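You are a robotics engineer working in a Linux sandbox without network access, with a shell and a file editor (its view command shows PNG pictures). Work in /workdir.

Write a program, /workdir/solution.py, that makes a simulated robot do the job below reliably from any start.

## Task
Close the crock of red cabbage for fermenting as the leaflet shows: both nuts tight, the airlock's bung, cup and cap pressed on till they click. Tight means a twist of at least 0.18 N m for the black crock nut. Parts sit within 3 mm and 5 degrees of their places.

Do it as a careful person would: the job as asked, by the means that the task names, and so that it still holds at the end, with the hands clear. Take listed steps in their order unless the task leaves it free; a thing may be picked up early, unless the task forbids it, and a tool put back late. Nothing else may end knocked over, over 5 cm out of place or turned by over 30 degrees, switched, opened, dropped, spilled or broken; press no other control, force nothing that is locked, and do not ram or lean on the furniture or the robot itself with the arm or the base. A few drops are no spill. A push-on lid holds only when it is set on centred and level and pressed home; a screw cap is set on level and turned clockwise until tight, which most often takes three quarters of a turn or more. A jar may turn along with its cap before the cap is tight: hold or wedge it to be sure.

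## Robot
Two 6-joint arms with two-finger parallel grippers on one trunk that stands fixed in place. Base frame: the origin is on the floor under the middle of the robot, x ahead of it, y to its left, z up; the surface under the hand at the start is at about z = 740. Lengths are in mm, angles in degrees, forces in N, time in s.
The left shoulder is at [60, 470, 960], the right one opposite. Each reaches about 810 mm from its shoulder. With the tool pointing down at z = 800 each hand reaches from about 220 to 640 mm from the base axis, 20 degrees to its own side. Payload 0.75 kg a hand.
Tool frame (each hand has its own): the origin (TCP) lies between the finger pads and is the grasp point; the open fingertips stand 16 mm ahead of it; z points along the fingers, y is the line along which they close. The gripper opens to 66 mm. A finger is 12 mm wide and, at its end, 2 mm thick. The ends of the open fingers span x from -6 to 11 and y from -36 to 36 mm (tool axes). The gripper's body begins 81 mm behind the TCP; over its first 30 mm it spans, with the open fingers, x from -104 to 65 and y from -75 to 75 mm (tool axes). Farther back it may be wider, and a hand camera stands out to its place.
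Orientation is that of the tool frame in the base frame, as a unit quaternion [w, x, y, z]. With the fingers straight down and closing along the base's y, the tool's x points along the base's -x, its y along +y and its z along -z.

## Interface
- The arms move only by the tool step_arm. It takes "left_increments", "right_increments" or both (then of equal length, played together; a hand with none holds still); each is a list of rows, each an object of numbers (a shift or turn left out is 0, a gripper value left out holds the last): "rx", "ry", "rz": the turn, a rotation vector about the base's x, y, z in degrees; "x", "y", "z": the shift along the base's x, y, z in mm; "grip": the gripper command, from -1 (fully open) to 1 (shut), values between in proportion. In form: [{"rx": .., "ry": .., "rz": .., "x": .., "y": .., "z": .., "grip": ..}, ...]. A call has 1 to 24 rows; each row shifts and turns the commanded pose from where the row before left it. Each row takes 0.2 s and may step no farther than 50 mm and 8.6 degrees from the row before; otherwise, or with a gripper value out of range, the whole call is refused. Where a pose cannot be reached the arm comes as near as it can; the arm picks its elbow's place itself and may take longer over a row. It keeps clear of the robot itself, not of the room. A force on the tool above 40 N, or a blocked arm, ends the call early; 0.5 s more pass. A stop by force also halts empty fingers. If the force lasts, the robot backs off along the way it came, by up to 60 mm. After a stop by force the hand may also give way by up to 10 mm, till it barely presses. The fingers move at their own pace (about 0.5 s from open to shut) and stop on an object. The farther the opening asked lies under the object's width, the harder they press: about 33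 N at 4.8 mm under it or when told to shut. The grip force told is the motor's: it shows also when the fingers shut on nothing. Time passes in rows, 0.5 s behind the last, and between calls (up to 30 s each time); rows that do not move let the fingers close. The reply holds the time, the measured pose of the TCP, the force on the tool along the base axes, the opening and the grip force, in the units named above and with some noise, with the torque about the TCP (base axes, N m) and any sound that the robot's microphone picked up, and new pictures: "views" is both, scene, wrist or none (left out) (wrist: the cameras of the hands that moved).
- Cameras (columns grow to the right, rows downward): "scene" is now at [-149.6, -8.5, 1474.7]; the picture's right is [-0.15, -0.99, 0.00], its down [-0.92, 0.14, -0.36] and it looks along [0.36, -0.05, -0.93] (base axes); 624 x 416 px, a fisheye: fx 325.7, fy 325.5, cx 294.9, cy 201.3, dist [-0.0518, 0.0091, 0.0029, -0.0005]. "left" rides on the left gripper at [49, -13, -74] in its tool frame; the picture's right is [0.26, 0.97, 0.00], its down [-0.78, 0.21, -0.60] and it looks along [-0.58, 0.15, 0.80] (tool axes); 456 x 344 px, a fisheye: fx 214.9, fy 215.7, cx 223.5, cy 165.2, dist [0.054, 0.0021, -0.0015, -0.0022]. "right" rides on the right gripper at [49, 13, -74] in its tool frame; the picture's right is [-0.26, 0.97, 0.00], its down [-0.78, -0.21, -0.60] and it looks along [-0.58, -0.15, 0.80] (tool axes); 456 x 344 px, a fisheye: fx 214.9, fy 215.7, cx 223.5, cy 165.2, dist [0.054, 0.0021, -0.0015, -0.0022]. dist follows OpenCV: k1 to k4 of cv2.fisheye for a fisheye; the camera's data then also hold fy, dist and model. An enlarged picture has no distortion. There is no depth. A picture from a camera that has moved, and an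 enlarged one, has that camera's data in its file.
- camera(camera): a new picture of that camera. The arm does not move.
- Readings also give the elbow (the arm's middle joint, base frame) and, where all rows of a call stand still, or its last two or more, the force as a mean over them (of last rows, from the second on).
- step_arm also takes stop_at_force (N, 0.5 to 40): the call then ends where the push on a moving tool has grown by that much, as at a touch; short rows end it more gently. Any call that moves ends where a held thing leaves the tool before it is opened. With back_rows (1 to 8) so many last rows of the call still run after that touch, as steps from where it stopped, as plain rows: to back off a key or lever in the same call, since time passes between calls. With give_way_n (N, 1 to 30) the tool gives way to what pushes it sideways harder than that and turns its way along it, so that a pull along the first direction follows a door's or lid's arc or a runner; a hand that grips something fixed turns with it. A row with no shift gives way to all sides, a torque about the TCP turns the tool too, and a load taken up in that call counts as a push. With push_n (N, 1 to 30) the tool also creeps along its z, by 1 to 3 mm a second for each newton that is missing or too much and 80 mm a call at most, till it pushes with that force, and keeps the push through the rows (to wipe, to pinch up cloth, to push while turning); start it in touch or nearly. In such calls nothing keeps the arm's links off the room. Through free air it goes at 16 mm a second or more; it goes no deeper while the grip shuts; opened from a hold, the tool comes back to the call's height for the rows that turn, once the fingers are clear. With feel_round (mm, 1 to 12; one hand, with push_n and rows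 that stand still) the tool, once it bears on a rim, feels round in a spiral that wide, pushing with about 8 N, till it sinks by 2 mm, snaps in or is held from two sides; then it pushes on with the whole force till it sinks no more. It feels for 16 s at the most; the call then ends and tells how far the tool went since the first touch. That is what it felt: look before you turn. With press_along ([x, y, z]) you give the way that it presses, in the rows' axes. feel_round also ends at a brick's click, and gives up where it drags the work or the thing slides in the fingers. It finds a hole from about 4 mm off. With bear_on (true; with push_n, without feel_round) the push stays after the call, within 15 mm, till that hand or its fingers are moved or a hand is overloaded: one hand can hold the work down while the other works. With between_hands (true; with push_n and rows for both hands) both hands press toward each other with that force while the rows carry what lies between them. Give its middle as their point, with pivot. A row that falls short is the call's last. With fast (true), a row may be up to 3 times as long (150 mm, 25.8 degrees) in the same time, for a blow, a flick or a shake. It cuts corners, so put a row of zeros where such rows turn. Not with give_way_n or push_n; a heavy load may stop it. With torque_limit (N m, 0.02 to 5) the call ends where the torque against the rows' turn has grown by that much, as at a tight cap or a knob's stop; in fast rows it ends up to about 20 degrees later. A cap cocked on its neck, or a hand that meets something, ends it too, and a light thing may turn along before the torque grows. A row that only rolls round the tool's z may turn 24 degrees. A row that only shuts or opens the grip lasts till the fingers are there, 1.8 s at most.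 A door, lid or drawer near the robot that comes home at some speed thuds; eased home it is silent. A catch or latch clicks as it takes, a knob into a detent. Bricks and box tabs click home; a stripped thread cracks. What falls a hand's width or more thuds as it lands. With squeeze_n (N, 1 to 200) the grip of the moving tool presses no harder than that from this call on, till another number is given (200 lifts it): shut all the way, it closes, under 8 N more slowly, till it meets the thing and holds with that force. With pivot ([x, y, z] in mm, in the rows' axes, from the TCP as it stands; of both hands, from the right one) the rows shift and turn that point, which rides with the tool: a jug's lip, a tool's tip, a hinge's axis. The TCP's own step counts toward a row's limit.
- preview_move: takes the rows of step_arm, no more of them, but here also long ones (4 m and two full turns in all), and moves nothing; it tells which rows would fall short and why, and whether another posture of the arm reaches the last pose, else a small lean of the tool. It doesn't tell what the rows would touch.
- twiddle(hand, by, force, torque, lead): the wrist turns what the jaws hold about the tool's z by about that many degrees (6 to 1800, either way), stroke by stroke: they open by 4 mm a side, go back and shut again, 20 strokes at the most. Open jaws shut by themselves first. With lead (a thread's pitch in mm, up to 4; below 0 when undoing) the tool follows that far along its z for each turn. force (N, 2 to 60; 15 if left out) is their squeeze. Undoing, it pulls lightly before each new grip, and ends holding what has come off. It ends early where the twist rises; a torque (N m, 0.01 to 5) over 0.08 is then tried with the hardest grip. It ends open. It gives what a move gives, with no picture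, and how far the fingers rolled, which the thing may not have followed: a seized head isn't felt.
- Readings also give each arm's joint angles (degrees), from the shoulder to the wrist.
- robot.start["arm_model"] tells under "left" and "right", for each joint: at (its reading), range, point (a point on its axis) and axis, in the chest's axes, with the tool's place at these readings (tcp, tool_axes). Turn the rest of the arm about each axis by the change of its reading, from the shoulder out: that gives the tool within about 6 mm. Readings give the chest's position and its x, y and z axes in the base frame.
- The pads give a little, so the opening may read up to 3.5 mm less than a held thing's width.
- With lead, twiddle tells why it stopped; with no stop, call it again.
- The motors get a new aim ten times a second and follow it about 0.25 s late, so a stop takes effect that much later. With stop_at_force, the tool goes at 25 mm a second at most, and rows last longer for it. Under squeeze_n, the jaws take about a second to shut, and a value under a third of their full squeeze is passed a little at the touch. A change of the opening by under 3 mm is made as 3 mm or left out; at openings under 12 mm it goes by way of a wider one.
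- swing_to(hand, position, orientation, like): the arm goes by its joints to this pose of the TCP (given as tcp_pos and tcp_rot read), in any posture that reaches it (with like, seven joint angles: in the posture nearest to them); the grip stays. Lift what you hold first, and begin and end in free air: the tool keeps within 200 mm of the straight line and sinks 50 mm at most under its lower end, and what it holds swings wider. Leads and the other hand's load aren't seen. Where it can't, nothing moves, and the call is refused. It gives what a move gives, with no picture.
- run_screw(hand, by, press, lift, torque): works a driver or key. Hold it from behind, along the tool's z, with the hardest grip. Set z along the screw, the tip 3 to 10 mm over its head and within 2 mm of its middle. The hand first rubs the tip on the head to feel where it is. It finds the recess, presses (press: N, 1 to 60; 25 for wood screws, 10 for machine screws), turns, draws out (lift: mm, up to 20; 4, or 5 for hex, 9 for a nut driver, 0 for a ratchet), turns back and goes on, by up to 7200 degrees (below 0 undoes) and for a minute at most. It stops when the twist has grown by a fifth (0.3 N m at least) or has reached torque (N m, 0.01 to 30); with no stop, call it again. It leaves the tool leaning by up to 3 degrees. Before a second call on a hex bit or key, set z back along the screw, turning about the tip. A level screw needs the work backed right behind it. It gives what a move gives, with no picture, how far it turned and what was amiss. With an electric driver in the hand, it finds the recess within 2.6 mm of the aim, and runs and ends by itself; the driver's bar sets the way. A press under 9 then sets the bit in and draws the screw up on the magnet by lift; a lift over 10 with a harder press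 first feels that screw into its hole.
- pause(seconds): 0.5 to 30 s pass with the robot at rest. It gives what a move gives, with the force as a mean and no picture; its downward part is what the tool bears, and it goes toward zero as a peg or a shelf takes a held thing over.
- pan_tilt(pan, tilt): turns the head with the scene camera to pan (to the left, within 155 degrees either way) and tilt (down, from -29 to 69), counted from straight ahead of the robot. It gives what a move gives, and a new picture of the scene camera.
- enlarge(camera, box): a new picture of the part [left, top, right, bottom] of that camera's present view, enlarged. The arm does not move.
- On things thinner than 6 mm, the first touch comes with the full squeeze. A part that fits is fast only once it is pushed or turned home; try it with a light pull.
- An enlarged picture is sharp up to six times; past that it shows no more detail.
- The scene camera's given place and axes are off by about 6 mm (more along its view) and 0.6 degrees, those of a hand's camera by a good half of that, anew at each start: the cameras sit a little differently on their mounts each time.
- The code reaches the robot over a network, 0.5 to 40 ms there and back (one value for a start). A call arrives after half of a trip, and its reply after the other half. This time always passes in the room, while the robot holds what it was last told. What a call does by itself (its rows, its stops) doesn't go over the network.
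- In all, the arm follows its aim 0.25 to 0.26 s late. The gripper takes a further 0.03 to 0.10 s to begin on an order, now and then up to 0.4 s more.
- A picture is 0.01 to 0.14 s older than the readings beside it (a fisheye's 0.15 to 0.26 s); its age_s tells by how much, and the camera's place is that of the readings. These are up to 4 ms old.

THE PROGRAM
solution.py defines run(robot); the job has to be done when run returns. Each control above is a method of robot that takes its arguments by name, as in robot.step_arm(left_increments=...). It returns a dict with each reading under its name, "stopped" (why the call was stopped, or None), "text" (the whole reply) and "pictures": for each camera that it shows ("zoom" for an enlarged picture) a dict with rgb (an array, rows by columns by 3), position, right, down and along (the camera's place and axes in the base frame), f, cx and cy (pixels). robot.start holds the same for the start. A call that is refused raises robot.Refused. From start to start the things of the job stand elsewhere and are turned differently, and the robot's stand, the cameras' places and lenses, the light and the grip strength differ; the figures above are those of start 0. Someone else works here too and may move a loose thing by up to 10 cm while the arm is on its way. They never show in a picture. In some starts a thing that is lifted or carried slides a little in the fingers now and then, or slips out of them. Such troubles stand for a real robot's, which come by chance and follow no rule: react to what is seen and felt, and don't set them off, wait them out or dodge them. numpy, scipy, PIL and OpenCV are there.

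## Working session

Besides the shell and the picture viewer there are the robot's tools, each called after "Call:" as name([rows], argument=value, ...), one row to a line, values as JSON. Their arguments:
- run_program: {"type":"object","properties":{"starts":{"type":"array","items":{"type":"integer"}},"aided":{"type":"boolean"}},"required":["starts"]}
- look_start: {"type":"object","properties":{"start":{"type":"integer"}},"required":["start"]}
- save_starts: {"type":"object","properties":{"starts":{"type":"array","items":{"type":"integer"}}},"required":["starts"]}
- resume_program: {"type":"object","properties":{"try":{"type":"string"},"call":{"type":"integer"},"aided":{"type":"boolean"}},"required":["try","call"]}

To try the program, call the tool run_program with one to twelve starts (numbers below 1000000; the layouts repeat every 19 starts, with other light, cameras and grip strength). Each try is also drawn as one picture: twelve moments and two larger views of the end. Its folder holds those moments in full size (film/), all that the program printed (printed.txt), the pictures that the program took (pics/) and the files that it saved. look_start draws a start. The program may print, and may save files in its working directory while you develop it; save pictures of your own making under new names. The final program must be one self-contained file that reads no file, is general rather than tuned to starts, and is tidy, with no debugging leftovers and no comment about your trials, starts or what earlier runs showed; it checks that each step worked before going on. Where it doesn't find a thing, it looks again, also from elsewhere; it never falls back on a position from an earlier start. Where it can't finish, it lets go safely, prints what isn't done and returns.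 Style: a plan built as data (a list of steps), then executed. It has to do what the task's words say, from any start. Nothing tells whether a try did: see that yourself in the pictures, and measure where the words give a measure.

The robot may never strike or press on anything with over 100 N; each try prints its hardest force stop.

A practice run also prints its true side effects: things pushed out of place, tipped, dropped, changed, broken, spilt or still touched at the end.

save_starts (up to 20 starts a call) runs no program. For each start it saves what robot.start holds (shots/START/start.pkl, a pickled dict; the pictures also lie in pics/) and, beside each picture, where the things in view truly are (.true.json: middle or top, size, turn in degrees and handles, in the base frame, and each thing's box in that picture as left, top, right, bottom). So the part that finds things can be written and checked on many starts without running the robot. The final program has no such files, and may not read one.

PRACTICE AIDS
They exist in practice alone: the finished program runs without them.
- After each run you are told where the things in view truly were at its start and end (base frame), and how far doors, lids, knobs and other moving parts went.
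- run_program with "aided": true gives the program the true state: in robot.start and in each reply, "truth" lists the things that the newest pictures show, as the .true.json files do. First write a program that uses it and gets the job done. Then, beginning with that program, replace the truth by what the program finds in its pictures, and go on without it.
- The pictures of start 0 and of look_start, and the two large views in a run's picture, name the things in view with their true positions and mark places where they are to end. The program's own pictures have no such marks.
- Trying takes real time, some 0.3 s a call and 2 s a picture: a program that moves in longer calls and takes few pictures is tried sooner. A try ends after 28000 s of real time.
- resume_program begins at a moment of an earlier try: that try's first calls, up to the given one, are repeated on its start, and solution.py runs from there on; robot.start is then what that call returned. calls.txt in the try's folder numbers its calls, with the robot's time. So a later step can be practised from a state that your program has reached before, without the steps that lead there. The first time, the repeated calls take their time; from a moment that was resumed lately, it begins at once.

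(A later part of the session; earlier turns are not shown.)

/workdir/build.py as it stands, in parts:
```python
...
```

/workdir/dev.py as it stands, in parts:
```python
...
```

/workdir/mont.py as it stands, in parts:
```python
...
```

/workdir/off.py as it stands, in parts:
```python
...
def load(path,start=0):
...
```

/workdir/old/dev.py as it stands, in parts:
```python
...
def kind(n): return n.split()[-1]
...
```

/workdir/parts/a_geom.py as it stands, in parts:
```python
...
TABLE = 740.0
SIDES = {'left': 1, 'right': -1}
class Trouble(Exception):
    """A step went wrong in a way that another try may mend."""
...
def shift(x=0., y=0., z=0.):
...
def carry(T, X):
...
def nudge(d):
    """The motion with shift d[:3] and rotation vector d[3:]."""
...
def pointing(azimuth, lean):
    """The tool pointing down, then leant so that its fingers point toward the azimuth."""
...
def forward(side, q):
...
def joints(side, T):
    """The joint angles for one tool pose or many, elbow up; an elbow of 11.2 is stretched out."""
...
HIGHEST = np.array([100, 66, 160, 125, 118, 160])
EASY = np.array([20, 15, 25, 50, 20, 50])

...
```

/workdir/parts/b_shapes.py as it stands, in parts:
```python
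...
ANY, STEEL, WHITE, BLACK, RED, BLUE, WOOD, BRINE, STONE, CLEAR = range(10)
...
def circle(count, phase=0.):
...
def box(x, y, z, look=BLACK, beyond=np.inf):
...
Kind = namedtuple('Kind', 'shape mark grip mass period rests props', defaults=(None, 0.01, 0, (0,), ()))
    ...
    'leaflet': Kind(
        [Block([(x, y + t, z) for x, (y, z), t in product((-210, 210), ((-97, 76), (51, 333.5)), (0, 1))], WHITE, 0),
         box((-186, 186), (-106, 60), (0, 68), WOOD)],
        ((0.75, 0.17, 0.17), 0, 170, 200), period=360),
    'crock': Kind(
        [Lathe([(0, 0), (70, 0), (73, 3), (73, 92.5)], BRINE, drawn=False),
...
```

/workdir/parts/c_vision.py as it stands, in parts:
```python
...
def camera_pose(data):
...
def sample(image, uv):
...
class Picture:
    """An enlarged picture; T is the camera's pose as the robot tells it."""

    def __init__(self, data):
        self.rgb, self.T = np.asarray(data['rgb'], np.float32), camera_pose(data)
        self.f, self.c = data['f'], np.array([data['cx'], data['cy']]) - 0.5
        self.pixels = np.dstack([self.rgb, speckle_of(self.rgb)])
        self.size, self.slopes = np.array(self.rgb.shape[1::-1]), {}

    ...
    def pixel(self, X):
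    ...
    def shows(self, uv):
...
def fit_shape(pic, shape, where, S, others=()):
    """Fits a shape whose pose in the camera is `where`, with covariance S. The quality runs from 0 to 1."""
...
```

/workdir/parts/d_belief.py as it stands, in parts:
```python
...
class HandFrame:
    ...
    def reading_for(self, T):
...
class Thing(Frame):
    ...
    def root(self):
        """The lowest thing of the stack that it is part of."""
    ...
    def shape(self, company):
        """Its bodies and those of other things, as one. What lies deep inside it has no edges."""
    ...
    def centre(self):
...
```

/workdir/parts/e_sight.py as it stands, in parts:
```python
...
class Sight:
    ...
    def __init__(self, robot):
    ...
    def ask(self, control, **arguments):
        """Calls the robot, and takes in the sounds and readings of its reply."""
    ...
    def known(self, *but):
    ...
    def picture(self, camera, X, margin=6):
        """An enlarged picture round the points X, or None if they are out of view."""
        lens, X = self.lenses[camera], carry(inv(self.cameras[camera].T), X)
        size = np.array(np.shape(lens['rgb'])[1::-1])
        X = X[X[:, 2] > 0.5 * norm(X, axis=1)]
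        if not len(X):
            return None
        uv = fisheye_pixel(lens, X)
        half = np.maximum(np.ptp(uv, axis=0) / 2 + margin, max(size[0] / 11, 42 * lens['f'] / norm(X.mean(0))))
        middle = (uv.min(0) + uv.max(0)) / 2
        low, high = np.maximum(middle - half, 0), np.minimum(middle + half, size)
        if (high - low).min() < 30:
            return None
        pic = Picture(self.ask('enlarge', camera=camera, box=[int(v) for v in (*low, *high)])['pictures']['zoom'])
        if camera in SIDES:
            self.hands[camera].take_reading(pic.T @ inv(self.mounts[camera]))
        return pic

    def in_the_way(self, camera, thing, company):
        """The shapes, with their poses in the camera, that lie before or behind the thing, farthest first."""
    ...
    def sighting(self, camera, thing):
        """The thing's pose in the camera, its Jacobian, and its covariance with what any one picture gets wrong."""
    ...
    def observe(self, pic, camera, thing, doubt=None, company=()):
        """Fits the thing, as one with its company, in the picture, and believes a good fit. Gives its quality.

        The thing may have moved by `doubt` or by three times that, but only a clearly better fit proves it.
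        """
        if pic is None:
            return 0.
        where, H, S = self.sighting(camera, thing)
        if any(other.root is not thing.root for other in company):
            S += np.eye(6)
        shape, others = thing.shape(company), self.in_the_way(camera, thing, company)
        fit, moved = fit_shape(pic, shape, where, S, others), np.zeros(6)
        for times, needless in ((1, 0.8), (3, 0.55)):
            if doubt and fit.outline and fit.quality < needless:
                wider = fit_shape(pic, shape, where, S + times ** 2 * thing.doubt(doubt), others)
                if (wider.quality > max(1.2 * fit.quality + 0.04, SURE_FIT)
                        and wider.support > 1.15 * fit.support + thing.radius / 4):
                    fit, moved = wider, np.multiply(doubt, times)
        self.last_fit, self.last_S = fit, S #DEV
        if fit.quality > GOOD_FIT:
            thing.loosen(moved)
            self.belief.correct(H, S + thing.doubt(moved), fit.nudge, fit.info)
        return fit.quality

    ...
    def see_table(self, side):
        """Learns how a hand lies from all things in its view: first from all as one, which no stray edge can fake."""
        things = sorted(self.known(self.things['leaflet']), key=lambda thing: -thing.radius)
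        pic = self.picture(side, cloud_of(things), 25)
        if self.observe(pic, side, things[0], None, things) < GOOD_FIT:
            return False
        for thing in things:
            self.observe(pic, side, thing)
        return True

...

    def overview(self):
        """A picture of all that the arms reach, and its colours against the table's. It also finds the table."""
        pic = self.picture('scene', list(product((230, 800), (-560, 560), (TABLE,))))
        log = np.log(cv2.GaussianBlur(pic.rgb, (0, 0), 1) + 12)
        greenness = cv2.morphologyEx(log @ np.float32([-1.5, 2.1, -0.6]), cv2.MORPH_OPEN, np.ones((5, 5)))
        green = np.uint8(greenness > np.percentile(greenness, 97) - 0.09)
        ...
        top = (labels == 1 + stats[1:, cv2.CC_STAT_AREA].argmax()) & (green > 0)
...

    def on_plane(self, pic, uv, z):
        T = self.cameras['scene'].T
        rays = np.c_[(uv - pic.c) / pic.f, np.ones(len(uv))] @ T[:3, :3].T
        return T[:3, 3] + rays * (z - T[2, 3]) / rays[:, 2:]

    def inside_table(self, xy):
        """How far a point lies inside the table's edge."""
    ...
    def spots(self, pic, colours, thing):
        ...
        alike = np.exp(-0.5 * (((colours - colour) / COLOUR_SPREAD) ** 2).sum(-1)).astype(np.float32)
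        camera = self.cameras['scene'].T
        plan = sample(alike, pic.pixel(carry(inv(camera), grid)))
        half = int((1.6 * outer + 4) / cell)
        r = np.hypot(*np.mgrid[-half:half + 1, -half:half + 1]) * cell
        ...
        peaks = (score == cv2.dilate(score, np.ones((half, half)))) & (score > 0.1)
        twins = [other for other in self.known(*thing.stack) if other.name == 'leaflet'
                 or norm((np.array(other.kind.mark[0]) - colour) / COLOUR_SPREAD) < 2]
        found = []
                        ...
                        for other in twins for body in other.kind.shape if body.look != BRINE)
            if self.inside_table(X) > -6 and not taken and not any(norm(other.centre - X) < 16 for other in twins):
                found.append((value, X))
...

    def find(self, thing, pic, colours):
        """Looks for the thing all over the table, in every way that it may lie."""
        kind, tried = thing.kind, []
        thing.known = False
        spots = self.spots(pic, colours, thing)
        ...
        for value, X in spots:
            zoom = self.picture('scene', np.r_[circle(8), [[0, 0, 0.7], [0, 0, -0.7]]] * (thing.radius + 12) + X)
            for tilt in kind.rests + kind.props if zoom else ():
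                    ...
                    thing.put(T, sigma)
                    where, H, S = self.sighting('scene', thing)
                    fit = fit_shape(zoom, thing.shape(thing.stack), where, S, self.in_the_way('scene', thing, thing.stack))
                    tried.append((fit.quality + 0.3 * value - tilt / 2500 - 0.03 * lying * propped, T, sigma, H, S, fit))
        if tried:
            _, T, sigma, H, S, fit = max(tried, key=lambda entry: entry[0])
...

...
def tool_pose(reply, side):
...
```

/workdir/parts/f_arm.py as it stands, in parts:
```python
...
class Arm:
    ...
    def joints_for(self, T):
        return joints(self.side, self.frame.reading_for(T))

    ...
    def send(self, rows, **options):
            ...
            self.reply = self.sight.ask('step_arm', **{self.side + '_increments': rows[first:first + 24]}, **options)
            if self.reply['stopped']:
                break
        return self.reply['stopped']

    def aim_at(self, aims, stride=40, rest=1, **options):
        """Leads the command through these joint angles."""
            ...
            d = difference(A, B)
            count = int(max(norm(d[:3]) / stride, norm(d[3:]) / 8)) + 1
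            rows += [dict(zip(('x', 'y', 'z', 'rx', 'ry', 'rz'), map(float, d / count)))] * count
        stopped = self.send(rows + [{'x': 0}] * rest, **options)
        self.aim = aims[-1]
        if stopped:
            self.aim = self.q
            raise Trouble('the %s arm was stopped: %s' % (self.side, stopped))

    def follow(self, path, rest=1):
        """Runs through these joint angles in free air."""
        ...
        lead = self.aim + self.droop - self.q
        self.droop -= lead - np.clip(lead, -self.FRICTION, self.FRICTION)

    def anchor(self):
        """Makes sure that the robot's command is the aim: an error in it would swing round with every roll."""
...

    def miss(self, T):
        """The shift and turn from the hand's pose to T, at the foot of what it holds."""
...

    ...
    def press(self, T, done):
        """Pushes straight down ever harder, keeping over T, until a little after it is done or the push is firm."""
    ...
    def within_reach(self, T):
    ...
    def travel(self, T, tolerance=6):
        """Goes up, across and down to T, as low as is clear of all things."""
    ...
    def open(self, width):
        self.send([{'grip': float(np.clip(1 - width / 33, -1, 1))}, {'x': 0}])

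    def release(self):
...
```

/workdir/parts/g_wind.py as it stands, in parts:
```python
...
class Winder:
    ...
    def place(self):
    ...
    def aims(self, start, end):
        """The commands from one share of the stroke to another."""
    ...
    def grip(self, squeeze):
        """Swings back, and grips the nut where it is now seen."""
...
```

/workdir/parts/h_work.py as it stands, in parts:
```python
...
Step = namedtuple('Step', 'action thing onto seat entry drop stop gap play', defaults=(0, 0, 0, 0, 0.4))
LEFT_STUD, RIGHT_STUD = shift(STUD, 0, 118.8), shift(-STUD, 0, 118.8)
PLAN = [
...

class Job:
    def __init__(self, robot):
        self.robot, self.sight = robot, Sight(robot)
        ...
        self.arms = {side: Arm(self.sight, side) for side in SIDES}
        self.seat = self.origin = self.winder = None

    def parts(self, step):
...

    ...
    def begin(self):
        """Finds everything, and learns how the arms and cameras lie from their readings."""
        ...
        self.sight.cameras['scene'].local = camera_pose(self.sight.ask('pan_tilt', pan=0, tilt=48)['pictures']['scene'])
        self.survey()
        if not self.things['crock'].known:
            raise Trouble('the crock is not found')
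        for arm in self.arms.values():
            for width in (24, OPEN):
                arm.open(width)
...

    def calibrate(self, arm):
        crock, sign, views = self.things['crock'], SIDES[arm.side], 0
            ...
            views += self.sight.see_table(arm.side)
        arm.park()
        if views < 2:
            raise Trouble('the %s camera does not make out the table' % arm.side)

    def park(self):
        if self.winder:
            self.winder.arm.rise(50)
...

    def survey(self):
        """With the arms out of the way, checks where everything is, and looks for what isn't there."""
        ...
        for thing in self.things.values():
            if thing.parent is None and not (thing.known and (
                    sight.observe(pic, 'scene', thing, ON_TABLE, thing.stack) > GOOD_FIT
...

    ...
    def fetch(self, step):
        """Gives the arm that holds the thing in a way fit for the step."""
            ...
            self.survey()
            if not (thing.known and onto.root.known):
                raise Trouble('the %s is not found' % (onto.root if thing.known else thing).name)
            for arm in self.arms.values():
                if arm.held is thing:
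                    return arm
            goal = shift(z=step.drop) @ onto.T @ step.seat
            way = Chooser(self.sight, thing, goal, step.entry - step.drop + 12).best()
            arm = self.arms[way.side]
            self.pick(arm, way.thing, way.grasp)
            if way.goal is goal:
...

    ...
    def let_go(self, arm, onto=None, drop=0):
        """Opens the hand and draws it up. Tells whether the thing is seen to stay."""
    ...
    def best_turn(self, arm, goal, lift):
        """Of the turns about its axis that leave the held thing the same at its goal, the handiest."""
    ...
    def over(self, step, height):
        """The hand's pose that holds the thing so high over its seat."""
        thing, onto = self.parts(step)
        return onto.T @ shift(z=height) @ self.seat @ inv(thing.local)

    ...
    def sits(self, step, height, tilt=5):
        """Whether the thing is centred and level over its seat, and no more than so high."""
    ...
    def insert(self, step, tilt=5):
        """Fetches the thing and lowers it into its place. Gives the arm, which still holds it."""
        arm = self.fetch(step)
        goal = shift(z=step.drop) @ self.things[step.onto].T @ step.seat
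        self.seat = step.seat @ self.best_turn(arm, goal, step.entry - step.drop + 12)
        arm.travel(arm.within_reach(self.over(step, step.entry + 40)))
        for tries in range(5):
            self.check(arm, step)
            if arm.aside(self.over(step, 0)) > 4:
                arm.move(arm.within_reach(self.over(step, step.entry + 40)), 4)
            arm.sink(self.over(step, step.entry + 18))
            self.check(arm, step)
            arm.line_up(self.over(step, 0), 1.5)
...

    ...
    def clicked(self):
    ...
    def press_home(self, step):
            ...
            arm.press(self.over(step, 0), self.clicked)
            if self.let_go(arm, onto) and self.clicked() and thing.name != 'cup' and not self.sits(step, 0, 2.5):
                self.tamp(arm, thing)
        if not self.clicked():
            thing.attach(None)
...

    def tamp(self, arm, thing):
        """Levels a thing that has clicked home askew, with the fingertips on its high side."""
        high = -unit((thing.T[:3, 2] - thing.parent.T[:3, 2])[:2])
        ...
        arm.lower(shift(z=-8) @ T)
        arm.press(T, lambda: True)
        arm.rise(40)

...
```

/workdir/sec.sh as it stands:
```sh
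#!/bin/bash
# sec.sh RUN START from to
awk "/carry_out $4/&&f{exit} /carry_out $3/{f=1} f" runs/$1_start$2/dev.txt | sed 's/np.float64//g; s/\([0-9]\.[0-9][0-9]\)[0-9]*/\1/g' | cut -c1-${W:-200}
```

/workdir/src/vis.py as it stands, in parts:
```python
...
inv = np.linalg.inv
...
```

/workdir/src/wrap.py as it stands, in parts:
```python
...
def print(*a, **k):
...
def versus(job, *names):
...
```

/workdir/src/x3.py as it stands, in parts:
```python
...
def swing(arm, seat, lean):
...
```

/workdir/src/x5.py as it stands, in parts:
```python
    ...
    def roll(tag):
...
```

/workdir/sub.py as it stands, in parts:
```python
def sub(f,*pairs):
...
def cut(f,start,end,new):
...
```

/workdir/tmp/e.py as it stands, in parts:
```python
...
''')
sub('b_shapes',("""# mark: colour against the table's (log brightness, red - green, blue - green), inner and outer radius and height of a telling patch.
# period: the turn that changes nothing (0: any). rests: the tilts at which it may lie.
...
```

```bash
cd /workdir && cat src/wrap.py && cat sub.py && cat replay.py && ls runs/041_start1013 | grep -v jpg | head -30
```

```text
# ======================= development only
import pickle, base64, zlib, time, traceback
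np.set_printoptions(precision=2, suppress=True, linewidth=200)
import builtins, io
_print, LOG, SHORT = builtins.print, open('dev.txt', 'w'), []
def print(*a, **k):
    b = io.StringIO(); _print(*a, file=b, **k); t = b.getvalue()
    if 'experiment' in globals() or __name__ == '__main__': _print(t, end='')
    elif t.startswith(('Not done', 'Giving', 'Traceback', 'CPU')): SHORT.append(t)
    if not LOG.closed: LOG.write(t); LOG.flush()
class Spy:
    def __init__(s, robot):
        s.r, s.start, s.Refused, s.n, s.truth, s.log, s.where, s.busy = robot, robot.start, robot.Refused, CALL0, {}, [], {}, ''
    def __getattr__(s, name):
        if name.startswith('__'): raise AttributeError(name)
        def call(**k):
            if name != 'enlarge': flush()
            r = getattr(s.r, name)(**k); s.n += 1
            for t in r.get('truth') or []: s.truth[(t['name'], t['centre'][1] > 1e9)] = (s.n, t)
            if r.get('truth'): s.last_truth = r['truth']
            for t in r.get('truth') or []:
                nm = t['name'].split()[-1]
                if nm != 'nut' and 'yaw' in t:
                    o = s.where.get(nm)
                    if o and nm != getattr(s, 'busy', '') and norm(np.subtract(o[1], t['centre'])) > 3.5: print('   MOVED %s %s -> %s between %d and %d' % (nm, o[1], t['centre'], o[0], s.n))
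                    s.where[nm] = (s.n, t['centre'])
            s.log.append((s.n, name, k, {a: b for a, b in r.items() if a != 'pictures'}))
            if name not in ('enlarge', 'camera', 'pan_tilt'):
                extra = [l for l in r['text'].split('\n') if not any(l.startswith(p) for p in ('t:', 'left_', 'right_', 'chest', 'head pan', 'truth', 'left joints allow', 'right joints allow')) and 'stops so far' not in l]
                if any(e.strip() for e in extra): print('   [%d %s] %s' % (s.n, name, ' | '.join(extra)[:400]))
            return r
        return call
_observe, _picture = Sight.observe, Sight.picture
SHOWN = {'pic': None}
FITS = []
def plain(o):
    if isinstance(o, (Lathe, Block, Placed, Picture)): return {'__c': type(o).__name__, **{k: plain(v.astype(np.uint8) if k == 'rgb' else {} if k == 'slopes' else v) for k, v in o.__dict__.items() if k not in ('shown', 'pixels')}}
    return type(o)(map(plain, o)) if type(o) in (list, tuple) else o
def unplain(o):
    if isinstance(o, dict) and '__c' in o:
        x = object.__new__(globals()[o['__c']]); x.__dict__.update({k: v.astype(np.float32) if k == 'rgb' else unplain(v) for k, v in o.items()})
        if o['__c'] == 'Picture': x.pixels = np.dstack([x.rgb, speckle_of(x.rgb)])
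        return x
    return type(o)(map(unplain, o)) if type(o) in (list, tuple) else o
def dumps_fit(args): return pickle.dumps(plain(args))
def flush():
    for S in OPENED:
        if S['tag']:
            cv2.imwrite('v%04d_%s.jpg' % (S['n'], S['cam']), S['im'][..., ::-1], [1, 88])
            if VERBOSE: print('   v%04d %s %s' % (S['n'], S['cam'], ' '.join(S['tag'])))
    OPENED.clear()
OPENED = []
def picture(self, camera, X, margin=6):
    pic = _picture(self, camera, X, margin)
    if pic is not None: pic.shown = dict(n=self.robot.n, cam=camera, tag=[], im=pic.rgb.astype(np.uint8)); OPENED.append(pic.shown)
    return pic
def observe(self, pic, camera, thing, *a):
    where = thing.seen_from(self.cameras[camera])[0]
    snap = dict(things={t.name: (t.T, getattr(t.parent, 'name', None)) for t in self.known(*[]) + [thing]}, hands={k: (h.read, h.errors, h.load) for k, h in self.hands.items()}, cam=self.cameras[camera].T, widths=dict(self.widths))
    ok = _observe(self, pic, camera, thing, *a)
    if pic is not None and hasattr(pic, 'shown'):
        SHOWN = pic.shown
        fit = self.last_fit
        FITS.append(dict(n=SHOWN['n'], cam=camera, name=thing.name, a=(a[:1] or (None,)) + ([t.name for t in a[1]] if a[1:] else [],), q=fit.quality, S=self.last_S, f=pic.f, c=pic.c, snap=snap))
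        if not SHOWN['tag']: cv2.imwrite('p%04d.jpg' % SHOWN['n'], pic.rgb[..., ::-1].astype(np.uint8), [1, 95, cv2.IMWRITE_JPEG_SAMPLING_FACTOR, cv2.IMWRITE_JPEG_SAMPLING_FACTOR_444])
        SHOWN['tag'].append('%s:%.2f' % (thing.name[:3].upper() if a[1:] and len(a[1]) > 1 else thing.name[:3], fit.quality) + ('(%.1f,%.1f)' % (norm(fit.nudge[:3]), norm(fit.nudge[3:])) if fit.quality > GOOD_FIT else ''))
        if fit.outline is not None:
            at = where @ nudge(fit.nudge); w = fit.outline.match(at, 1.5)[1]
            for p, k in zip(pic.pixel(carry(at, fit.outline.X)), w):
                cv2.circle(SHOWN['im'], (int(p[0] * 16), int(p[1] * 16)), 14, (0, 255, 255) if k > .3 else (255, 0, 255), -1, cv2.LINE_AA, 4)
    return ok
Sight.observe, Sight.picture = observe, picture
def versus(job, *names):
    out = []
    for t in getattr(job.robot, 'last_truth', []):
        k = t['name'].split()[-1]
        ths = [th for th in job.sight.known() if th.name.split()[-1] == k and (not names or th.name in names)]
        if k == 'leaflet': continue
        if not ths:
            if not names: out.append(k + ' UNKNOWN')
            continue
        th = min(ths, key=lambda th: norm(th.centre - t['centre']))
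        if names and k == 'nut' and norm(th.centre - t['centre']) > 40: continue
        out.append('%s %s t%.0f/%.0f' % (k, (th.centre - t['centre']).round(0).astype(int).tolist(), th.tilt, t['tilt']) + (' @%s %s' % (t['centre'], t['foot_top_z']) if names else ''))
    if out: print('   vs truth:', '; '.join(out))
def traced(cls, name, after=None):
    old = getattr(cls, name)
    def new(self, *a, **k):
        print('>> %d %s %s' % (self.robot.n, name, ' '.join(getattr(x, 'name', None) or getattr(x, 'side', None) or getattr(x, 'thing', '') for x in a if isinstance(x, (Thing, Arm, Step)))))
        if name in SAVE_AT: save(self, a, name); self.robot.where.pop(self.robot.busy, 0); self.robot.busy = a[0].thing
        try: return old(self, *a, **k)
        finally:
            flush()
            if after: after(self, *a)
    setattr(cls, name, new)
def state(job):
    fr = [{k: v for k, v in f.__dict__.items() if k in ('local', 'errors', 'read', 'load', 'known', 'index')} for f in job.sight.belief.frames]
    F = job.sight.belief.frames
    return dict(n=job.robot.n, P=job.sight.belief.P, fr=fr, par=[F.index(f.parent) if getattr(f, 'parent', None) is not None else None for f in F],
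                table=job.sight.table, mounts=job.sight.mounts, widths=job.sight.widths,
                lenses={c: {**{k: v for k, v in l.items() if k != 'rgb'}, 'shape': np.shape(l['rgb'])} for c, l in job.sight.lenses.items()},
                arms={s: dict(aim=a.aim, droop=a.droop, held=a.held and a.held.name) for s, a in job.arms.items()},
                job={k: v for k, v in job.__dict__.items() if k not in ('robot', 'sight', 'things', 'arms', 'winder')})
def save(job, a, name):
    pickle.dump(state(job), open('state_%04d_%s.pkl' % (job.robot.n, name), 'wb'))
def restore(robot):
    SS = pickle.loads(zlib.decompress(base64.b64decode(STATE)))
    if 'left_tcp_pos' not in robot.start: robot.start = {k: v for k, v in robot.pause(seconds=.5).items() if k != 'pictures'}
    S = min(SS, key=lambda S: sum(norm(S['fr'][i]['read'][:3, 3] - robot.start[s + '_tcp_pos']) for i, s in ((0, 'left'), (2, 'right'))))
    robot.n += S['n']
    robot.start = {**robot.start, 'pictures': {c: {**l, 'rgb': np.zeros(l['shape'], np.uint8)} for c, l in S['lenses'].items()}}
    job = Job(robot); W = job.sight; F = W.belief.frames
    W.belief.P, W.table, W.mounts, W.widths = S['P'], S['table'], S['mounts'], S['widths']
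    for f, d, p in zip(F, S['fr'], S['par']):
        f.__dict__.update(d)
        if isinstance(f, HandFrame): f.absorb(0)
        else: f.parent = None if p is None else F[p]
    for s, a in job.arms.items():
        d = S['arms'][s]; a.aim, a.held = d['aim'], d['held'] and job.things[d['held']]; a.droop = d.get('droop', a.droop)
    job.__dict__.update(S['job'])
    return job
SAVE_AT = ('carry_out',)
traced(Job, 'survey', lambda job, *a: VERBOSE and versus(job))
traced(Job, 'pick', lambda job, arm, thing, *a: versus(job, thing.name))
for name in ('check', 'leave'): traced(Job, name, lambda job, arm, step, *a: versus(job, step.thing, step.onto))
for name in ('carry_out', 'set_down', 'recover', 'calibrate', 'tamp'): traced(Job, name)
traced(Job, 'withdraw', lambda job: (job.survey(), save(job, 0, 'end')))
_run = run
def run(robot):
    spy = Spy(robot)
    try: (experiment if 'experiment' in globals() else _run)(spy)
    except Exception: print(traceback.format_exc()[-1200:])
    flush(); pickle.dump(FITS, open('fits.pkl', 'wb')); print('CPU %.0f s' % time.process_time()); LOG.close(); _print(''.join(SHORT)[-500:]); pickle.dump(spy.log, open('log.pkl', 'wb'))
def sub(f,*pairs):
    f='/workdir/parts/'+f+'.py' if '/' not in f else f
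    s=open(f).read()
    for a,b in pairs:
        assert s.count(a)==1,(f,s.count(a),a); s=s.replace(a,b)
    open(f,'w').write(s)
def cut(f,start,end,new):
    f='/workdir/parts/'+f+'.py' if '/' not in f else f
    s=open(f).read();assert s.count(start)==1,(s.count(start),start);i=s.index(start);j=s.index(end,i+1) if end else len(s)
    open(f,'w').write(s[:i]+new+s[j:])
from dev import *
from PIL import Image
def pic_of(d,name):
    j=json.load(open(f'{d}/pics/{name}.json'));j['rgb']=np.array(Image.open(f'{d}/pics/{name}.png').convert('RGB'));return j
class Replay:
    """answers enlarge with the recorded zoom whose box is most alike, among calls lo..hi"""
    def __init__(s,d,lo=0,hi=32):
        s.d=d;s.L=L=pickle.load(open(d+'/log.pkl','rb'));s.lo,s.hi=lo,hi
        s.start=dict(L[0][3]);s.start['pictures']={c:pic_of(d,'000_'+c) for c in('left','right','scene')}
        s.files=sorted(glob.glob(d+'/pics/*_zoom.png'),key=lambda f:int(f.split('/')[-1].split('_')[0]));s.zooms=[l for l in L if l[1]=='enlarge']
        s.pan=[l for l in L if l[1]=='pan_tilt'][0]
    def enlarge(s,camera,box):
        k=min((k for k,l in enumerate(s.zooms) if s.lo<=l[0]<=s.hi and l[2]['camera']==camera),key=lambda k:norm(np.subtract(s.zooms[k][2]['box'],box)))
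        return {'pictures':{'zoom':pic_of(s.d,s.files[k].split('/')[-1][:-4])}}
def opened(d):
    R=Replay(d);W=Sight(R)
    for h in SIDES: W.hands[h].take_reading(tool_pose(R.pan[3],h))
    W.cameras['scene'].local=camera_pose(pic_of(d,R.files[0].split('/')[-1][:-4]))
    return R,W,truth_things(W,R.pan[3]['truth'])
calls.txt
dev.txt
film
film.png
fits.pkl
log.pkl
pics
printed.txt
solution.py
state_0066_carry_out.pkl
state_0155_carry_out.pkl
state_0226_carry_out.pkl
state_0292_carry_out.pkl
state_0551_end.pkl
state_0562_end.pkl
state_0580_end.pkl
state_0598_end.pkl
```

```bash
cd /workdir && grep -l "out of reach" runs/0[34]*/dev.txt | head -30; grep -h "out of reach" runs/0[34]*/dev.txt | cut -c1-200 | head; grep "MOVED leaflet" runs/0[234]*/dev.txt | cut -c1-200; grep -c MOVED runs/041*/dev.txt
```

```text
runs/037_start0/dev.txt
runs/038_start5/dev.txt
runs/041_start1007/dev.txt
runs/041_start1013/dev.txt
   [1240 step_arm] right hand out of reach, approached as far as the arm can: row 17 (row 17: joint 5 at its end (1 is at the shoulder); short by 16.0 mm and 0.0 degrees)
   [165 step_arm] left hand out of reach, approached as far as the arm can: row 1 (row 1: joint 2, 3 at its end (1 is at the shoulder); short by 35.0 mm and 3.0 degrees)
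   [166 step_arm] left hand out of reach, approached as far as the arm can: row 2 (row 2: joint 3 at its end (1 is at the shoulder); short by 17.0 mm and 0.0 degrees)
   [167 step_arm] left hand out of reach, approached as far as the arm can: row 2 (row 2: joint 3 at its end (1 is at the shoulder); short by 20.0 mm and 0.0 degrees)
   [168 step_arm] left hand out of reach, approached as far as the arm can: row 2 (row 2: joint 3 at its end (1 is at the shoulder); short by 23.0 mm and 0.0 degrees)
   [169 step_arm] left hand out of reach, approached as far as the arm can: row 2 (row 2: joint 3 at its end (1 is at the shoulder); short by 25.0 mm and 0.0 degrees)
   [170 step_arm] left hand out of reach, approached as far as the arm can: row 2 (row 2: joint 3 at its end (1 is at the shoulder); short by 25.0 mm and 0.0 degrees)
   [173 step_arm] left hand out of reach, approached as far as the arm can: row 2 (row 2: joint 2, 3 at its end (1 is at the shoulder); short by 23.0 mm and 0.0 degrees)
   [174 step_arm] left hand out of reach, approached as far as the arm can: row 2 (row 2: joint 2, 3 at its end (1 is at the shoulder); short by 24.0 mm and 0.0 degrees)
   [175 step_arm] left hand out of reach, approached as far as the arm can: row 2 (row 2: joint 2, 3 at its end (1 is at the shoulder); short by 23.0 mm and 0.0 degrees)
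runs/038_start3/dev.txt:   MOVED leaflet [677.0, 80.0, 943.0] -> [681.0, 82.0, 943.0] between 307 and 308
runs/041_start1013/dev.txt:   MOVED leaflet [678.0, 77.0, 943.0] -> [690.0, -27.0, 943.0] between 255 and 256
runs/041_start1013/dev.txt:   MOVED leaflet [690.0, -27.0, 943.0] -> [691.0, -22.0, 943.0] between 321 and 322
runs/041_start1013/dev.txt:   MOVED leaflet [691.0, -22.0, 943.0] -> [703.0, -20.0, 943.0] between 508 and 509
runs/041_start1019/dev.txt:   MOVED leaflet [766.0, -35.0, 943.0] -> [770.0, -33.0, 943.0] between 447 and 448
runs/041_start1000/dev.txt:8
runs/041_start1003/dev.txt:0
runs/041_start1004/dev.txt:0
runs/041_start1007/dev.txt:1
runs/041_start1008/dev.txt:0
runs/041_start1012/dev.txt:11
runs/041_start1013/dev.txt:7
runs/041_start1016/dev.txt:0
runs/041_start1018/dev.txt:11
runs/041_start1019/dev.txt:10
runs/041_start13/dev.txt:0
runs/041_start18/dev.txt:1
```

```bash
cd /workdir && W=200 ./sec.sh 041 1013 225 300 | head -70; sed -n 225,262p runs/041_start1013/calls.txt | cut -c1-120; W=220 ./sec.sh 038 5 150 180 | head -30
```

```text
225 243.7 s step_arm
226 243.8 s enlarge
227 244.8 s swing_to
228 250.2 s step_arm
229 252.0 s step_arm
230 252.0 s enlarge
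231 252.4 s enlarge
232 252.5 s enlarge
233 257.0 s step_arm
234 257.7 s swing_to
235 263.2 s step_arm
236 264.8 s step_arm
237 264.8 s enlarge
238 266.2 s step_arm
239 268.1 s step_arm
240 268.1 s enlarge
241 269.2 s step_arm
242 269.9 s step_arm
243 270.9 s step_arm
244 271.6 s step_arm
245 272.3 s step_arm
246 272.4 s enlarge
247 273.3 s step_arm
248 274.1 s step_arm
249 274.8 s step_arm
250 275.5 s step_arm
251 276.3 s step_arm
252 277.8 s step_arm
253 280.0 s step_arm
254 280.0 s enlarge
255 281.1 s swing_to
256 286.5 s step_arm
257 287.8 s step_arm
258 289.0 s step_arm
259 289.0 s enlarge
260 289.0 s enlarge
261 289.3 s enlarge
262 291.4 s step_arm
```

```bash
cd /workdir && cp -r parts old/parts_ctx11a && cat > tmp/e1.py <<'EOF'
from sub import *
sub('b_shapes',
("""WHITE, 0),
         box((-186, 186), (-106, 60), (0, 68), WOOD)],
        ((0.75, 0.17, 0.17), 0, 170, 200), period=360),
""","""WHITE, 0)],
        ((0.75, 0.17, 0.17), 0, 170, 200), period=360),
    'stand': Kind([box((-186, 186), (-106, 60), (0, 68), WOOD)], None),
"""))
sub('a_geom',
("""EASY = np.array""","""STOPS = np.array([[-170, -100, 5, -170, -100, -170], [170, 67, 174, 170, 122, 170]])
EASY = np.array"""))
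sub('e_sight',
("self.known(self.things['leaflet']), key","self.known(self.things['leaflet'], self.things['stand']), key"),
("""    def overview(self):
        \"\"\"A picture of all that the arms reach, and its colours against the table's. It also finds the table.\"\"\"
        pic = self.picture('scene', list(product((230, 800), (-560, 560), (TABLE,))))
""","""    def overview(self, camera='scene', x=(230, 800), y=(-560, 560)):
        \"\"\"A picture of this part of the table, and its colours against the table's. The first also finds the table.\"\"\"
        pic = self.picture(camera, list(product(x, y, (TABLE,))))
"""),
("""        T = self.cameras['scene'].T
        rays""","""        T = self.cameras[pic.camera].T
        rays"""),
("""        camera = self.cameras['scene'].T
        plan = sample(alike, pic.pixel(carry(inv(camera), grid)))
""","""        camera = self.cameras[pic.camera].T
        uv = pic.pixel(carry(inv(camera), grid))
        plan = sample(alike, uv) * pic.shows(uv)
"""),
("other.name == 'leaflet'\n","other.name in ('leaflet', 'stand')\n"),
("self.inside_table(X) > -6 and","self.inside_table(X) > -25 and"),
("        kind, tried = thing.kind, []\n","        kind, camera, tried = thing.kind, pic.camera, []\n"),
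("zoom = self.picture('scene', np.r_[circle(8)","zoom = self.picture(camera, np.r_[circle(8)"),
("""                    where, H, S = self.sighting('scene', thing)
                    fit = fit_shape(zoom, thing.shape(thing.stack), where, S, self.in_the_way('scene', thing, thing.stack))
                    tried.append((fit.quality + 0.3 * value - tilt / 2500 - 0.03 * lying * propped, T, sigma, H, S, fit))
""","""                    where, H, S = self.sighting(camera, thing)
                    fit = fit_shape(zoom, thing.shape(thing.stack), where, S, self.in_the_way(camera, thing, thing.stack))
                    merit = fit.quality + 0.3 * value - tilt / 2500 - 0.03 * lying * propped
                    if thing.name == 'leaflet' or self.inside_table(carry(T @ nudge(fit.nudge), thing.middle)) > -12:
                        tried.append((merit, T, sigma, H, S, fit))
"""),
("        pic = Picture(self.ask('enlarge', camera=camera, box=[int(v) for v in (*low, *high)])['pictures']['zoom'])",
 "        pic = Picture(self.ask('enlarge', camera=camera, box=[int(v) for v in (*low, *high)])['pictures']['zoom'], camera)"),
)
sub('c_vision',
("""    def __init__(self, data):
        self.rgb, self.T = np.asarray(data['rgb'], np.float32), camera_pose(data)
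""","""    def __init__(self, data, camera):
        self.rgb, self.T, self.camera = np.asarray(data['rgb'], np.float32), camera_pose(data), camera
"""))
sub('f_arm',
("        return joints(self.side, self.frame.reading_for(T))","        return np.clip(joints(self.side, self.frame.reading_for(T)), *STOPS)"),
("""            if self.reply['stopped']:
                break
        return self.reply['stopped']
""","""            if self.reply['stopped'] or 'out of reach' in self.reply['text']:
                self.aim = self.q
                raise Trouble('the %s arm was stopped: %s' % (self.side, self.reply['stopped'] or 'out of reach'))
"""),
("""        stopped = self.send(rows + [{'x': 0}] * rest, **options)
        self.aim = aims[-1]
        if stopped:
            self.aim = self.q
            raise Trouble('the %s arm was stopped: %s' % (self.side, stopped))
""","""        self.send(rows + [{'x': 0}] * rest)
        self.aim = aims[-1]
"""),
("    def aim_at(self, aims, stride=40, rest=1, **options):","    def aim_at(self, aims, rest=1):"),
("norm(d[:3]) / stride,","norm(d[:3]) / 40,"),
("        self.droop -= lead - np.clip(lead, -self.FRICTION, self.FRICTION)","        self.droop = np.clip(self.droop - lead + np.clip(lead, -self.FRICTION, self.FRICTION), -2.5, 2.5)"),
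("""        self.send([{'grip': float(np.clip(1 - width / 33, -1, 1))}, {'x': 0}])
""","""        \"\"\"Out of a hold it opens by steps, as a quick opening would kick the thing.\"\"\"
        steps = np.arange(self.width - 3, min(width, max(self.width, self.held.kind.grip.width if self.held else 0) + 6), 4)
        widths = [*steps, width] if self.reply[self.side + '_grip_force'] > 2 else [width]
        self.send([row for width in widths for row in ({'grip': float(np.clip(1 - width / 33, -1, 1))}, {'x': 0})])
"""),
)
EOF
./py tmp/e1.py; grep -n "Picture(" *.py src/*.py tmp/*.py | grep -v solution | head -20; python3 - <<'EOF'
import pickle,glob
L=pickle.load(open('/workdir/runs/041_start1007/log.pkl','rb'))
for l in L:
    if 'out of reach' in l[3].get('text',''):
        print(l[0],l[1],[k for k in l[3]], l[3]['text'][:300]);break
import collections
C=collections.Counter()
for f in glob.glob('/workdir/runs/04[01]*/log.pkl')+glob.glob('/workdir/runs/039*/log.pkl'):
    for l in pickle.load(open(f,'rb')):
        if l[1]=='step_arm':
            if l[3].get('stopped'): C[(f[14:27],str(l[3]['stopped'])[:50], 'grip' if 'grip' in str(l[2]) else 'move')]+=1
            if 'out of reach' in l[3]['text']: C[(f[14:27],'oor')]+=1
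for k,v in sorted(C.items()): print(k,v)
EOF
```

```text
refit.py:13:    pic=Picture(dict(rgb=cv2.imread(d+'/p%04d.jpg'%f['n'])[...,::-1],right=[1,0,0],down=[0,1,0],along=[0,0,1],position=[0,0,0],f=f['f'],cx=f['c'][0]+.5,cy=f['c'][1]+.5))
t1.py:18:        c=l['cam'];pic=Picture(l['r']['pictures']['zoom']);n+=1
t1.py:23:    pic=Picture([l for l in L if l['kind']=='zoom'][0]['r']['pictures']['zoom']);C=W.cameras['scene'].T
t2.py:12:            p=Picture(s.L[k]['pictures']['zoom']);u=g*p.f+p.c;im=sample(p.rgb,u)
tmp/e1.py:44:("        pic = Picture(self.ask('enlarge', camera=camera, box=[int(v) for v in (*low, *high)])['pictures']['zoom'])",
tmp/e1.py:45: "        pic = Picture(self.ask('enlarge', camera=camera, box=[int(v) for v in (*low, *high)])['pictures']['zoom'], camera)"),
1293 step_arm ['stopped', 'text', 't', 'left_tcp_pos', 'left_tcp_rot', 'left_force', 'left_ft_torque', 'left_gripper_width', 'left_grip_force', 'left_joint angles', 'left_elbow', 'right_tcp_pos', 'right_tcp_rot', 'right_force', 'right_ft_torque', 'right_gripper_width', 'right_grip_force', 'right_joint angles', 'right_elbow', 'right hand out of reach, approached as far as the arm can', "right joints allow a turn about the tool's z of", 'chest position', 'chest axes', 'head pan, tilt', 'truth'] t: 1651.5
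left_tcp_pos: [267.6, 489.9, 1082.8]
left_tcp_rot: [0.1, 0.043, 0.994, 0.03]
left_force: [0.2, 0.5, 0.4]
left_ft_torque: [0.01, 0.02, -0.03]
left_gripper_width: 61.9
left_grip_force: 0.1
left_joint angles: [-3.3, -36.3, 0.0, 118.5, -2.3, 86.1, -8.3]
left_elbow: [-68.9, 463.1, 1237.1]
right
('041_start1000', 'stopped in row 8 (left hand): the held thing left ', 'move') 1
('041_start1007', 'oor') 19
('041_start1013', 'stopped in row 13 (right hand): the force on the t', 'move') 1
('041_start1013', 'stopped in row 20 (right hand): the force on the t', 'move') 1
('041_start1013', 'stopped in row 21 (right hand): the force on the t', 'move') 1
('041_start1013', 'stopped in row 3 (right hand): the force on the to', 'move') 7
('041_start1018', 'stopped in row 1 (right hand): the force on the to', 'move') 1
```

```bash
cd /workdir && sed -i "s/cy=f\['c'\]\[1\]+.5))/cy=f['c'][1]+.5),f['cam'])/" refit.py && cat > tmp/e2.py <<'EOF'
from sub import *
cut('f_arm','    def anchor(self):','    def miss(self, T):','''    def swing(self, aim):
        T = forward(self.side, aim)
        self.sight.ask('swing_to', hand=self.side, position=T[:3, 3].tolist(), like=np.insert(aim, 2, 0).tolist(),
                       orientation=np.roll(Rotation.from_matrix(T[:3, :3]).as_quat(), 1).tolist())
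        self.aim = aim

    def anchor(self):
        """Makes sure that the robot's command is the aim: an error in it would swing round with every roll."""
        try:
            self.swing(np.clip(self.aim, *STOPS))
        except Trouble:
            self.swing(joints(self.side, self.home))

''')
sub('h_work',
("""        self.survey()
        if not self.things['crock'].known:
            raise Trouble('the crock is not found')
""","""        self.survey()
        leaflet, stand = self.things['leaflet'], self.things['stand']
        stand.local, stand.known = leaflet.T, leaflet.known
        self.require(self.things['crock'])
"""),
("""            if thing.parent is None and not (thing.known and (""","""            if thing.kind.mark and thing.parent is None and not (thing.known and ("""),
("""            if not (thing.known and onto.root.known):
                raise Trouble('the %s is not found' % (onto.root if thing.known else thing).name)
""","""            self.require(onto.root)
            self.require(thing)
"""),
("""    def park(self):
        if self.winder:""","""    def require(self, thing):
        \"\"\"What the head has not found is looked for with the cameras of the free hands.\"\"\"
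        for arm in self.arms.values():
            for view in () if arm.held else VIEWS:
                if not thing.known:
                    self.view_from(arm, *view)
                    self.sight.find(thing, *self.sight.overview(arm.side))
            arm.park()
        if not thing.known:
            raise Trouble('the %s is not found' % thing.name)

    def park(self):
        if self.winder:"""),
("""class Job:
""","""# Where a hand looks from: back and to its own side of the table's middle, height, azimuth to that side, and lean.
VIEWS = ((150, 150, 1010, -40, 15), (130, 60, 960, -75, 25), (170, 40, 930, -10, 10), (60, 130, 940, -40, -10),
         (200, 200, 1010, 20, 5), (60, 240, 980, 0, 5))


class Job:
"""),
("self.seat = self.origin = self.winder = None","self.seat = self.offset = self.origin = self.winder = None"),
("return onto.T @ shift(z=height) @ self.seat @ inv(thing.local)","return onto.T @ shift(*self.offset, height) @ self.seat @ inv(thing.local)"),
("""        \"\"\"Fetches the thing and lowers it into its place. Gives the arm, which still holds it.\"\"\"
        arm = self.fetch(step)
        goal = shift(z=step.drop) @ self.things[step.onto].T @ step.seat
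        self.seat = step.seat @ self.best_turn(arm, goal, step.entry - step.drop + 12)
        arm.travel(arm.within_reach(self.over(step, step.entry + 40)))
        for tries in range(5):
""","""        \"\"\"Fetches the thing and lowers it into its place. Gives the arm, which still holds it.

        After a miss, it aims at the offset that is likeliest to be right now that this one has proved wrong.
        \"\"\"
        thing, onto = self.parts(step)
        arm, odds = self.fetch(step), np.exp(-norm(OFFSETS, axis=1) ** 2 / 2)
        goal = shift(z=step.drop) @ onto.T @ step.seat
        self.seat, self.offset = step.seat @ self.best_turn(arm, goal, step.entry - step.drop + 12), (0, 0)
        arm.travel(arm.within_reach(self.over(step, step.entry + 40)))
        for tries in range(6):
"""),
("""                    return arm
            arm.follow(""","""                    return arm
                odds *= 1 - 0.9 * np.exp(-(norm(OFFSETS - (inv(onto.T) @ thing.T - step.seat)[:2, 3], axis=1) / 1.5) ** 4)
                self.offset = OFFSETS[odds.argmax()]
                print('  next aim', self.offset) #DEV
            arm.follow("""),
("""            if self.let_go(arm, onto) and self.clicked() and thing.name != 'cup' and not self.sits(step, 0, 2.5):
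                self.tamp(arm, thing)
""","""            if self.let_go(arm, onto) and thing.name != 'cup' and self.sits(step, step.stop, 10):
                if not (self.clicked() and self.sits(step, 0, 2.5)):
                    self.tamp(arm, thing)
"""),
("Levels a thing that has clicked home askew, with","Presses on a thing that sits askew or too high, with"),
("arm.press(T, lambda: True)","arm.press(T, self.clicked)"),
("LEFT_STUD, RIGHT_STUD =","OFFSETS = np.mgrid[-3:3.1:0.25, -3:3.1:0.25].reshape(2, -1).T\nLEFT_STUD, RIGHT_STUD ="),
)
cut('h_work','    def calibrate(self, arm):','        arm.park()\n        if views < 2','''    def view_from(self, arm, back, aside, height, azimuth, lean):
        (x, y), sign = self.middle, SIDES[arm.side]
        arm.travel(arm.within_reach(shift(x - back, y + sign * aside, height) @ pointing(sign * azimuth, lean)), 20)

    def calibrate(self, arm):
        views = 0
        for view in VIEWS[:4]:
            self.view_from(arm, *view)
            views += self.sight.see_table(arm.side)
''')
EOF
./py tmp/e2.py; cat > tmp/c1.py <<'EOF'
from dev import *
import pickle,glob
for f in sorted(glob.glob('/workdir/runs/0[34]*/state_00*_carry_out.pkl')):
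    S=pickle.load(open(f,'rb'))
    if S['n']>110 or S['table'] is None: continue
    L=pickle.load(open(f.rsplit('/',1)[0]+'/log.pkl','rb')) if glob.glob(f.rsplit('/',1)[0]+'/log.pkl') else None
    if not L: continue
    t=[t for l in L[:6] for t in l[3].get('truth') or [] if t['name'].endswith('crock')]
    lf=[t for l in L[:6] for t in l[3].get('truth') or [] if t['name'].endswith('leaflet')]
    if t and lf and f[14:17]>='039': print(f[14:28],(S['table'].mean(0)-t[0]['centre'][:2]).round(0),np.subtract(lf[0]['centre'],t[0]['centre'])[:2], t[0]['centre'])
l=L[10][3];print(l['left_joint angles'],joints('left',tool_pose(l,'left')).round(1))
l=L[50][3];print(l['right_joint angles'],joints('right',tool_pose(l,'right')).round(1))
EOF
./py tmp/c1.py
```

```text
039_start13/st [ -45. -104.] [211. -18.] [474.0, 141.0, 806.0]
039_start14/st [29. 35.] [199.  25.] [480.0, 145.0, 806.0]
039_start15/st [ 46. -14.] [221. -19.] [508.0, 39.0, 806.0]
039_start16/st [13. 11.] [211.  23.] [483.0, 53.0, 806.0]
039_start17/st [ 22. -26.] [208. -31.] [477.0, 95.0, 806.0]
039_start18/st [28. -2.] [210.  11.] [522.0, 6.0, 806.0]
039_start23/st [ 16. -18.] [215.  -9.] [564.0, 79.0, 806.0]
039_start5/sta [ 2. 18.] [197.  17.] [532.0, -47.0, 806.0]
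041_start1000/ [14. -2.] [191.  -5.] [575.0, -30.0, 806.0]
041_start1003/ [ 52. -28.] [221. -19.] [508.0, 39.0, 806.0]
041_start1004/ [19. 29.] [211.  23.] [483.0, 53.0, 806.0]
041_start1007/ [29.  9.] [227.  17.] [521.0, 12.0, 806.0]
041_start1008/ [ 25. -20.] [211. -19.] [528.0, 43.0, 806.0]
041_start1013/ [24. -7.] [205.  -2.] [473.0, 79.0, 806.0]
041_start1016/ [ 14. -25.] [218.  -5.] [469.0, 182.0, 806.0]
041_start1018/ [36. -8.] [200.  -5.] [529.0, -25.0, 806.0]
041_start1019/ [13. -9.] [191.  -5.] [575.0, -30.0, 806.0]
041_start13/st [ 36. -20.] [211. -18.] [474.0, 141.0, 806.0]
041_start18/st [29. -2.] [210.  11.] [522.0, 6.0, 806.0]Traceback (most recent call last):
  File "/workdir/tmp/c1.py", line 11, in <module>
    l=L[10][3];print(l['left_joint angles'],joints('left',tool_pose(l,'left')).round(1))
                     ~^^^^^^^^^^^^^^^^^^^^^
KeyError: 'left_joint angles'
```

```bash
cd /workdir && cat > tmp/e3.py <<'EOF'
from sub import *
sub('h_work',
("self.middle, SIDES[arm.side]","self.sight.table.mean(0), SIDES[arm.side]"),
("""VIEWS = ((150, 150, 1010, -40, 15), (130, 60, 960, -75, 25), (170, 40, 930, -10, 10), (60, 130, 940, -40, -10),
         (200, 200, 1010, 20, 5), (60, 240, 980, 0, 5))""",
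"""VIEWS = ((175, 150, 1010, -40, 15), (155, 60, 960, -75, 25), (195, 40, 930, -10, 10), (85, 130, 940, -40, -10),
         (230, 200, 1010, 20, 5), (110, 250, 980, 0, 5))"""))
EOF
./py tmp/e3.py; cat > tmp/c1.py <<'EOF'
from dev import *
import pickle,glob
L=pickle.load(open('/workdir/runs/041_start1003/log.pkl','rb'))
for l in [l[3] for l in L if l[1]=='step_arm'][10:400:100]:
  for s in SIDES: print(l[s+'_joint angles'],joints(s,tool_pose(l,s)).round(1))
EOF
./py tmp/c1.py; ls src; cat src/$(ls -t src | head -1)
```

```text
[-4.7, -35.9, 0.0, 119.7, -2.5, 83.4, -5.1] [  4.7 -36.  119.7   2.5  83.4   5. ]
[-6.7, -35.6, 0.0, 120.0, 1.2, 85.2, -6.6] [ -6.7 -35.6 120.    1.2  85.2  -6.6]
[45.3, 46.3, 0.0, 57.1, -3.0, 53.4, -0.1] [-45.3  46.2  57.2   3.1  53.4  -0.1]
[-5.2, -35.2, 0.0, 118.8, -1.1, 86.8, -3.7] [ -5.2 -35.2 118.8  -1.1  86.8  -3.8]
[-4.5, -37.6, 0.0, 119.6, -2.8, 83.6, -5.0] [  4.4 -37.6 119.5   2.9  83.6   4.9]
[46.3, 45.0, 0.0, 63.2, 18.0, 30.3, -24.0] [ 46.3  44.9  63.3  18.   30.3 -23.9]
[40.4, 43.5, 0.0, 57.3, -4.1, 77.0, 1.8] [-40.4  43.4  57.4   4.1  77.   -1.8]
[-5.3, -36.9, 0.0, 119.4, -1.5, 86.8, -3.3] [ -5.3 -36.9 119.4  -1.5  86.8  -3.3]
e1.py
e2.py
e3.py
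e4.py
e5.py
e6.py
kin.py
shapes.py
vis.py
wrap.py
x1.py
x2.py
x3.py
x4.py
x5.py
x6.py
def experiment(robot):
    def go(ws):
        r = robot.step_arm(right_increments=[row for w in ws for row in ({'grip': 1 - w / 33}, {'x': 0})])
        T = {t['name'].split()[-1]: t for t in r.get('truth') or []}
        print(ws, r['t'], r['right_tcp_pos'], r['right_force'], r['right_gripper_width'], r['right_grip_force'], [(k, T[k]['centre'], T[k]['tilt']) for k in ('cap', 'bung') if k in T])
    go((42.2, 46.2, 50.2, 66))
```

```bash
cd /workdir && cat > tmp/e4.py <<'EOF'
from sub import *
sub('f_arm',
("""        T = forward(self.side, aim)
        self.sight.ask('swing_to', hand=self.side, position=T[:3, 3].tolist(), like=np.insert(aim, 2, 0).tolist(),
""","""        T, mirror = forward(self.side, aim), -SIDES[self.side]
        like = np.insert(aim * [mirror, 1, 1, mirror, 1, mirror], 2, 0)
        self.sight.ask('swing_to', hand=self.side, position=T[:3, 3].tolist(), like=like.tolist(),
"""))
EOF
./py tmp/e4.py; cat > src/x7.py <<'EOF'
def experiment(robot):
    job = Job(robot); job.begin(); versus(job)
    W = job.sight
    for arm in job.arms.values():
        for view in VIEWS:
            job.view_from(arm, *view)
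            pic, colours = W.overview(arm.side)
            cv2.imwrite('ov_%s_%d.jpg' % (arm.side, VIEWS.index(view)), pic.rgb[..., ::-1].astype(np.uint8))
            out = []
            for th in W.things.values():
                if th.name in ('leaflet', 'stand', 'holder'): continue
                import copy
                keep = W.belief.P.copy(), [dict(f.__dict__) for f in W.belief.frames]
                c, tilt, kn = th.centre, th.tilt, th.known
                ok = W.find(th, pic, colours)
                out.append('%s:%s' % (th.name.replace(' nut', 'N'), '-' if not ok else 'ok' if norm(th.centre - c) < 6 and abs(th.tilt - tilt) < 20 else 'BAD%s t%.0f' % (th.centre.round(0), th.tilt)))
                W.belief.P = keep[0]
                for f, d in zip(W.belief.frames, keep[1]): f.__dict__.update(d)
            print(arm.side, view, ' '.join(out))
        arm.park()
EOF
python3 build.py exp=src/x7.py v=0
```

```text
2021 lines
```

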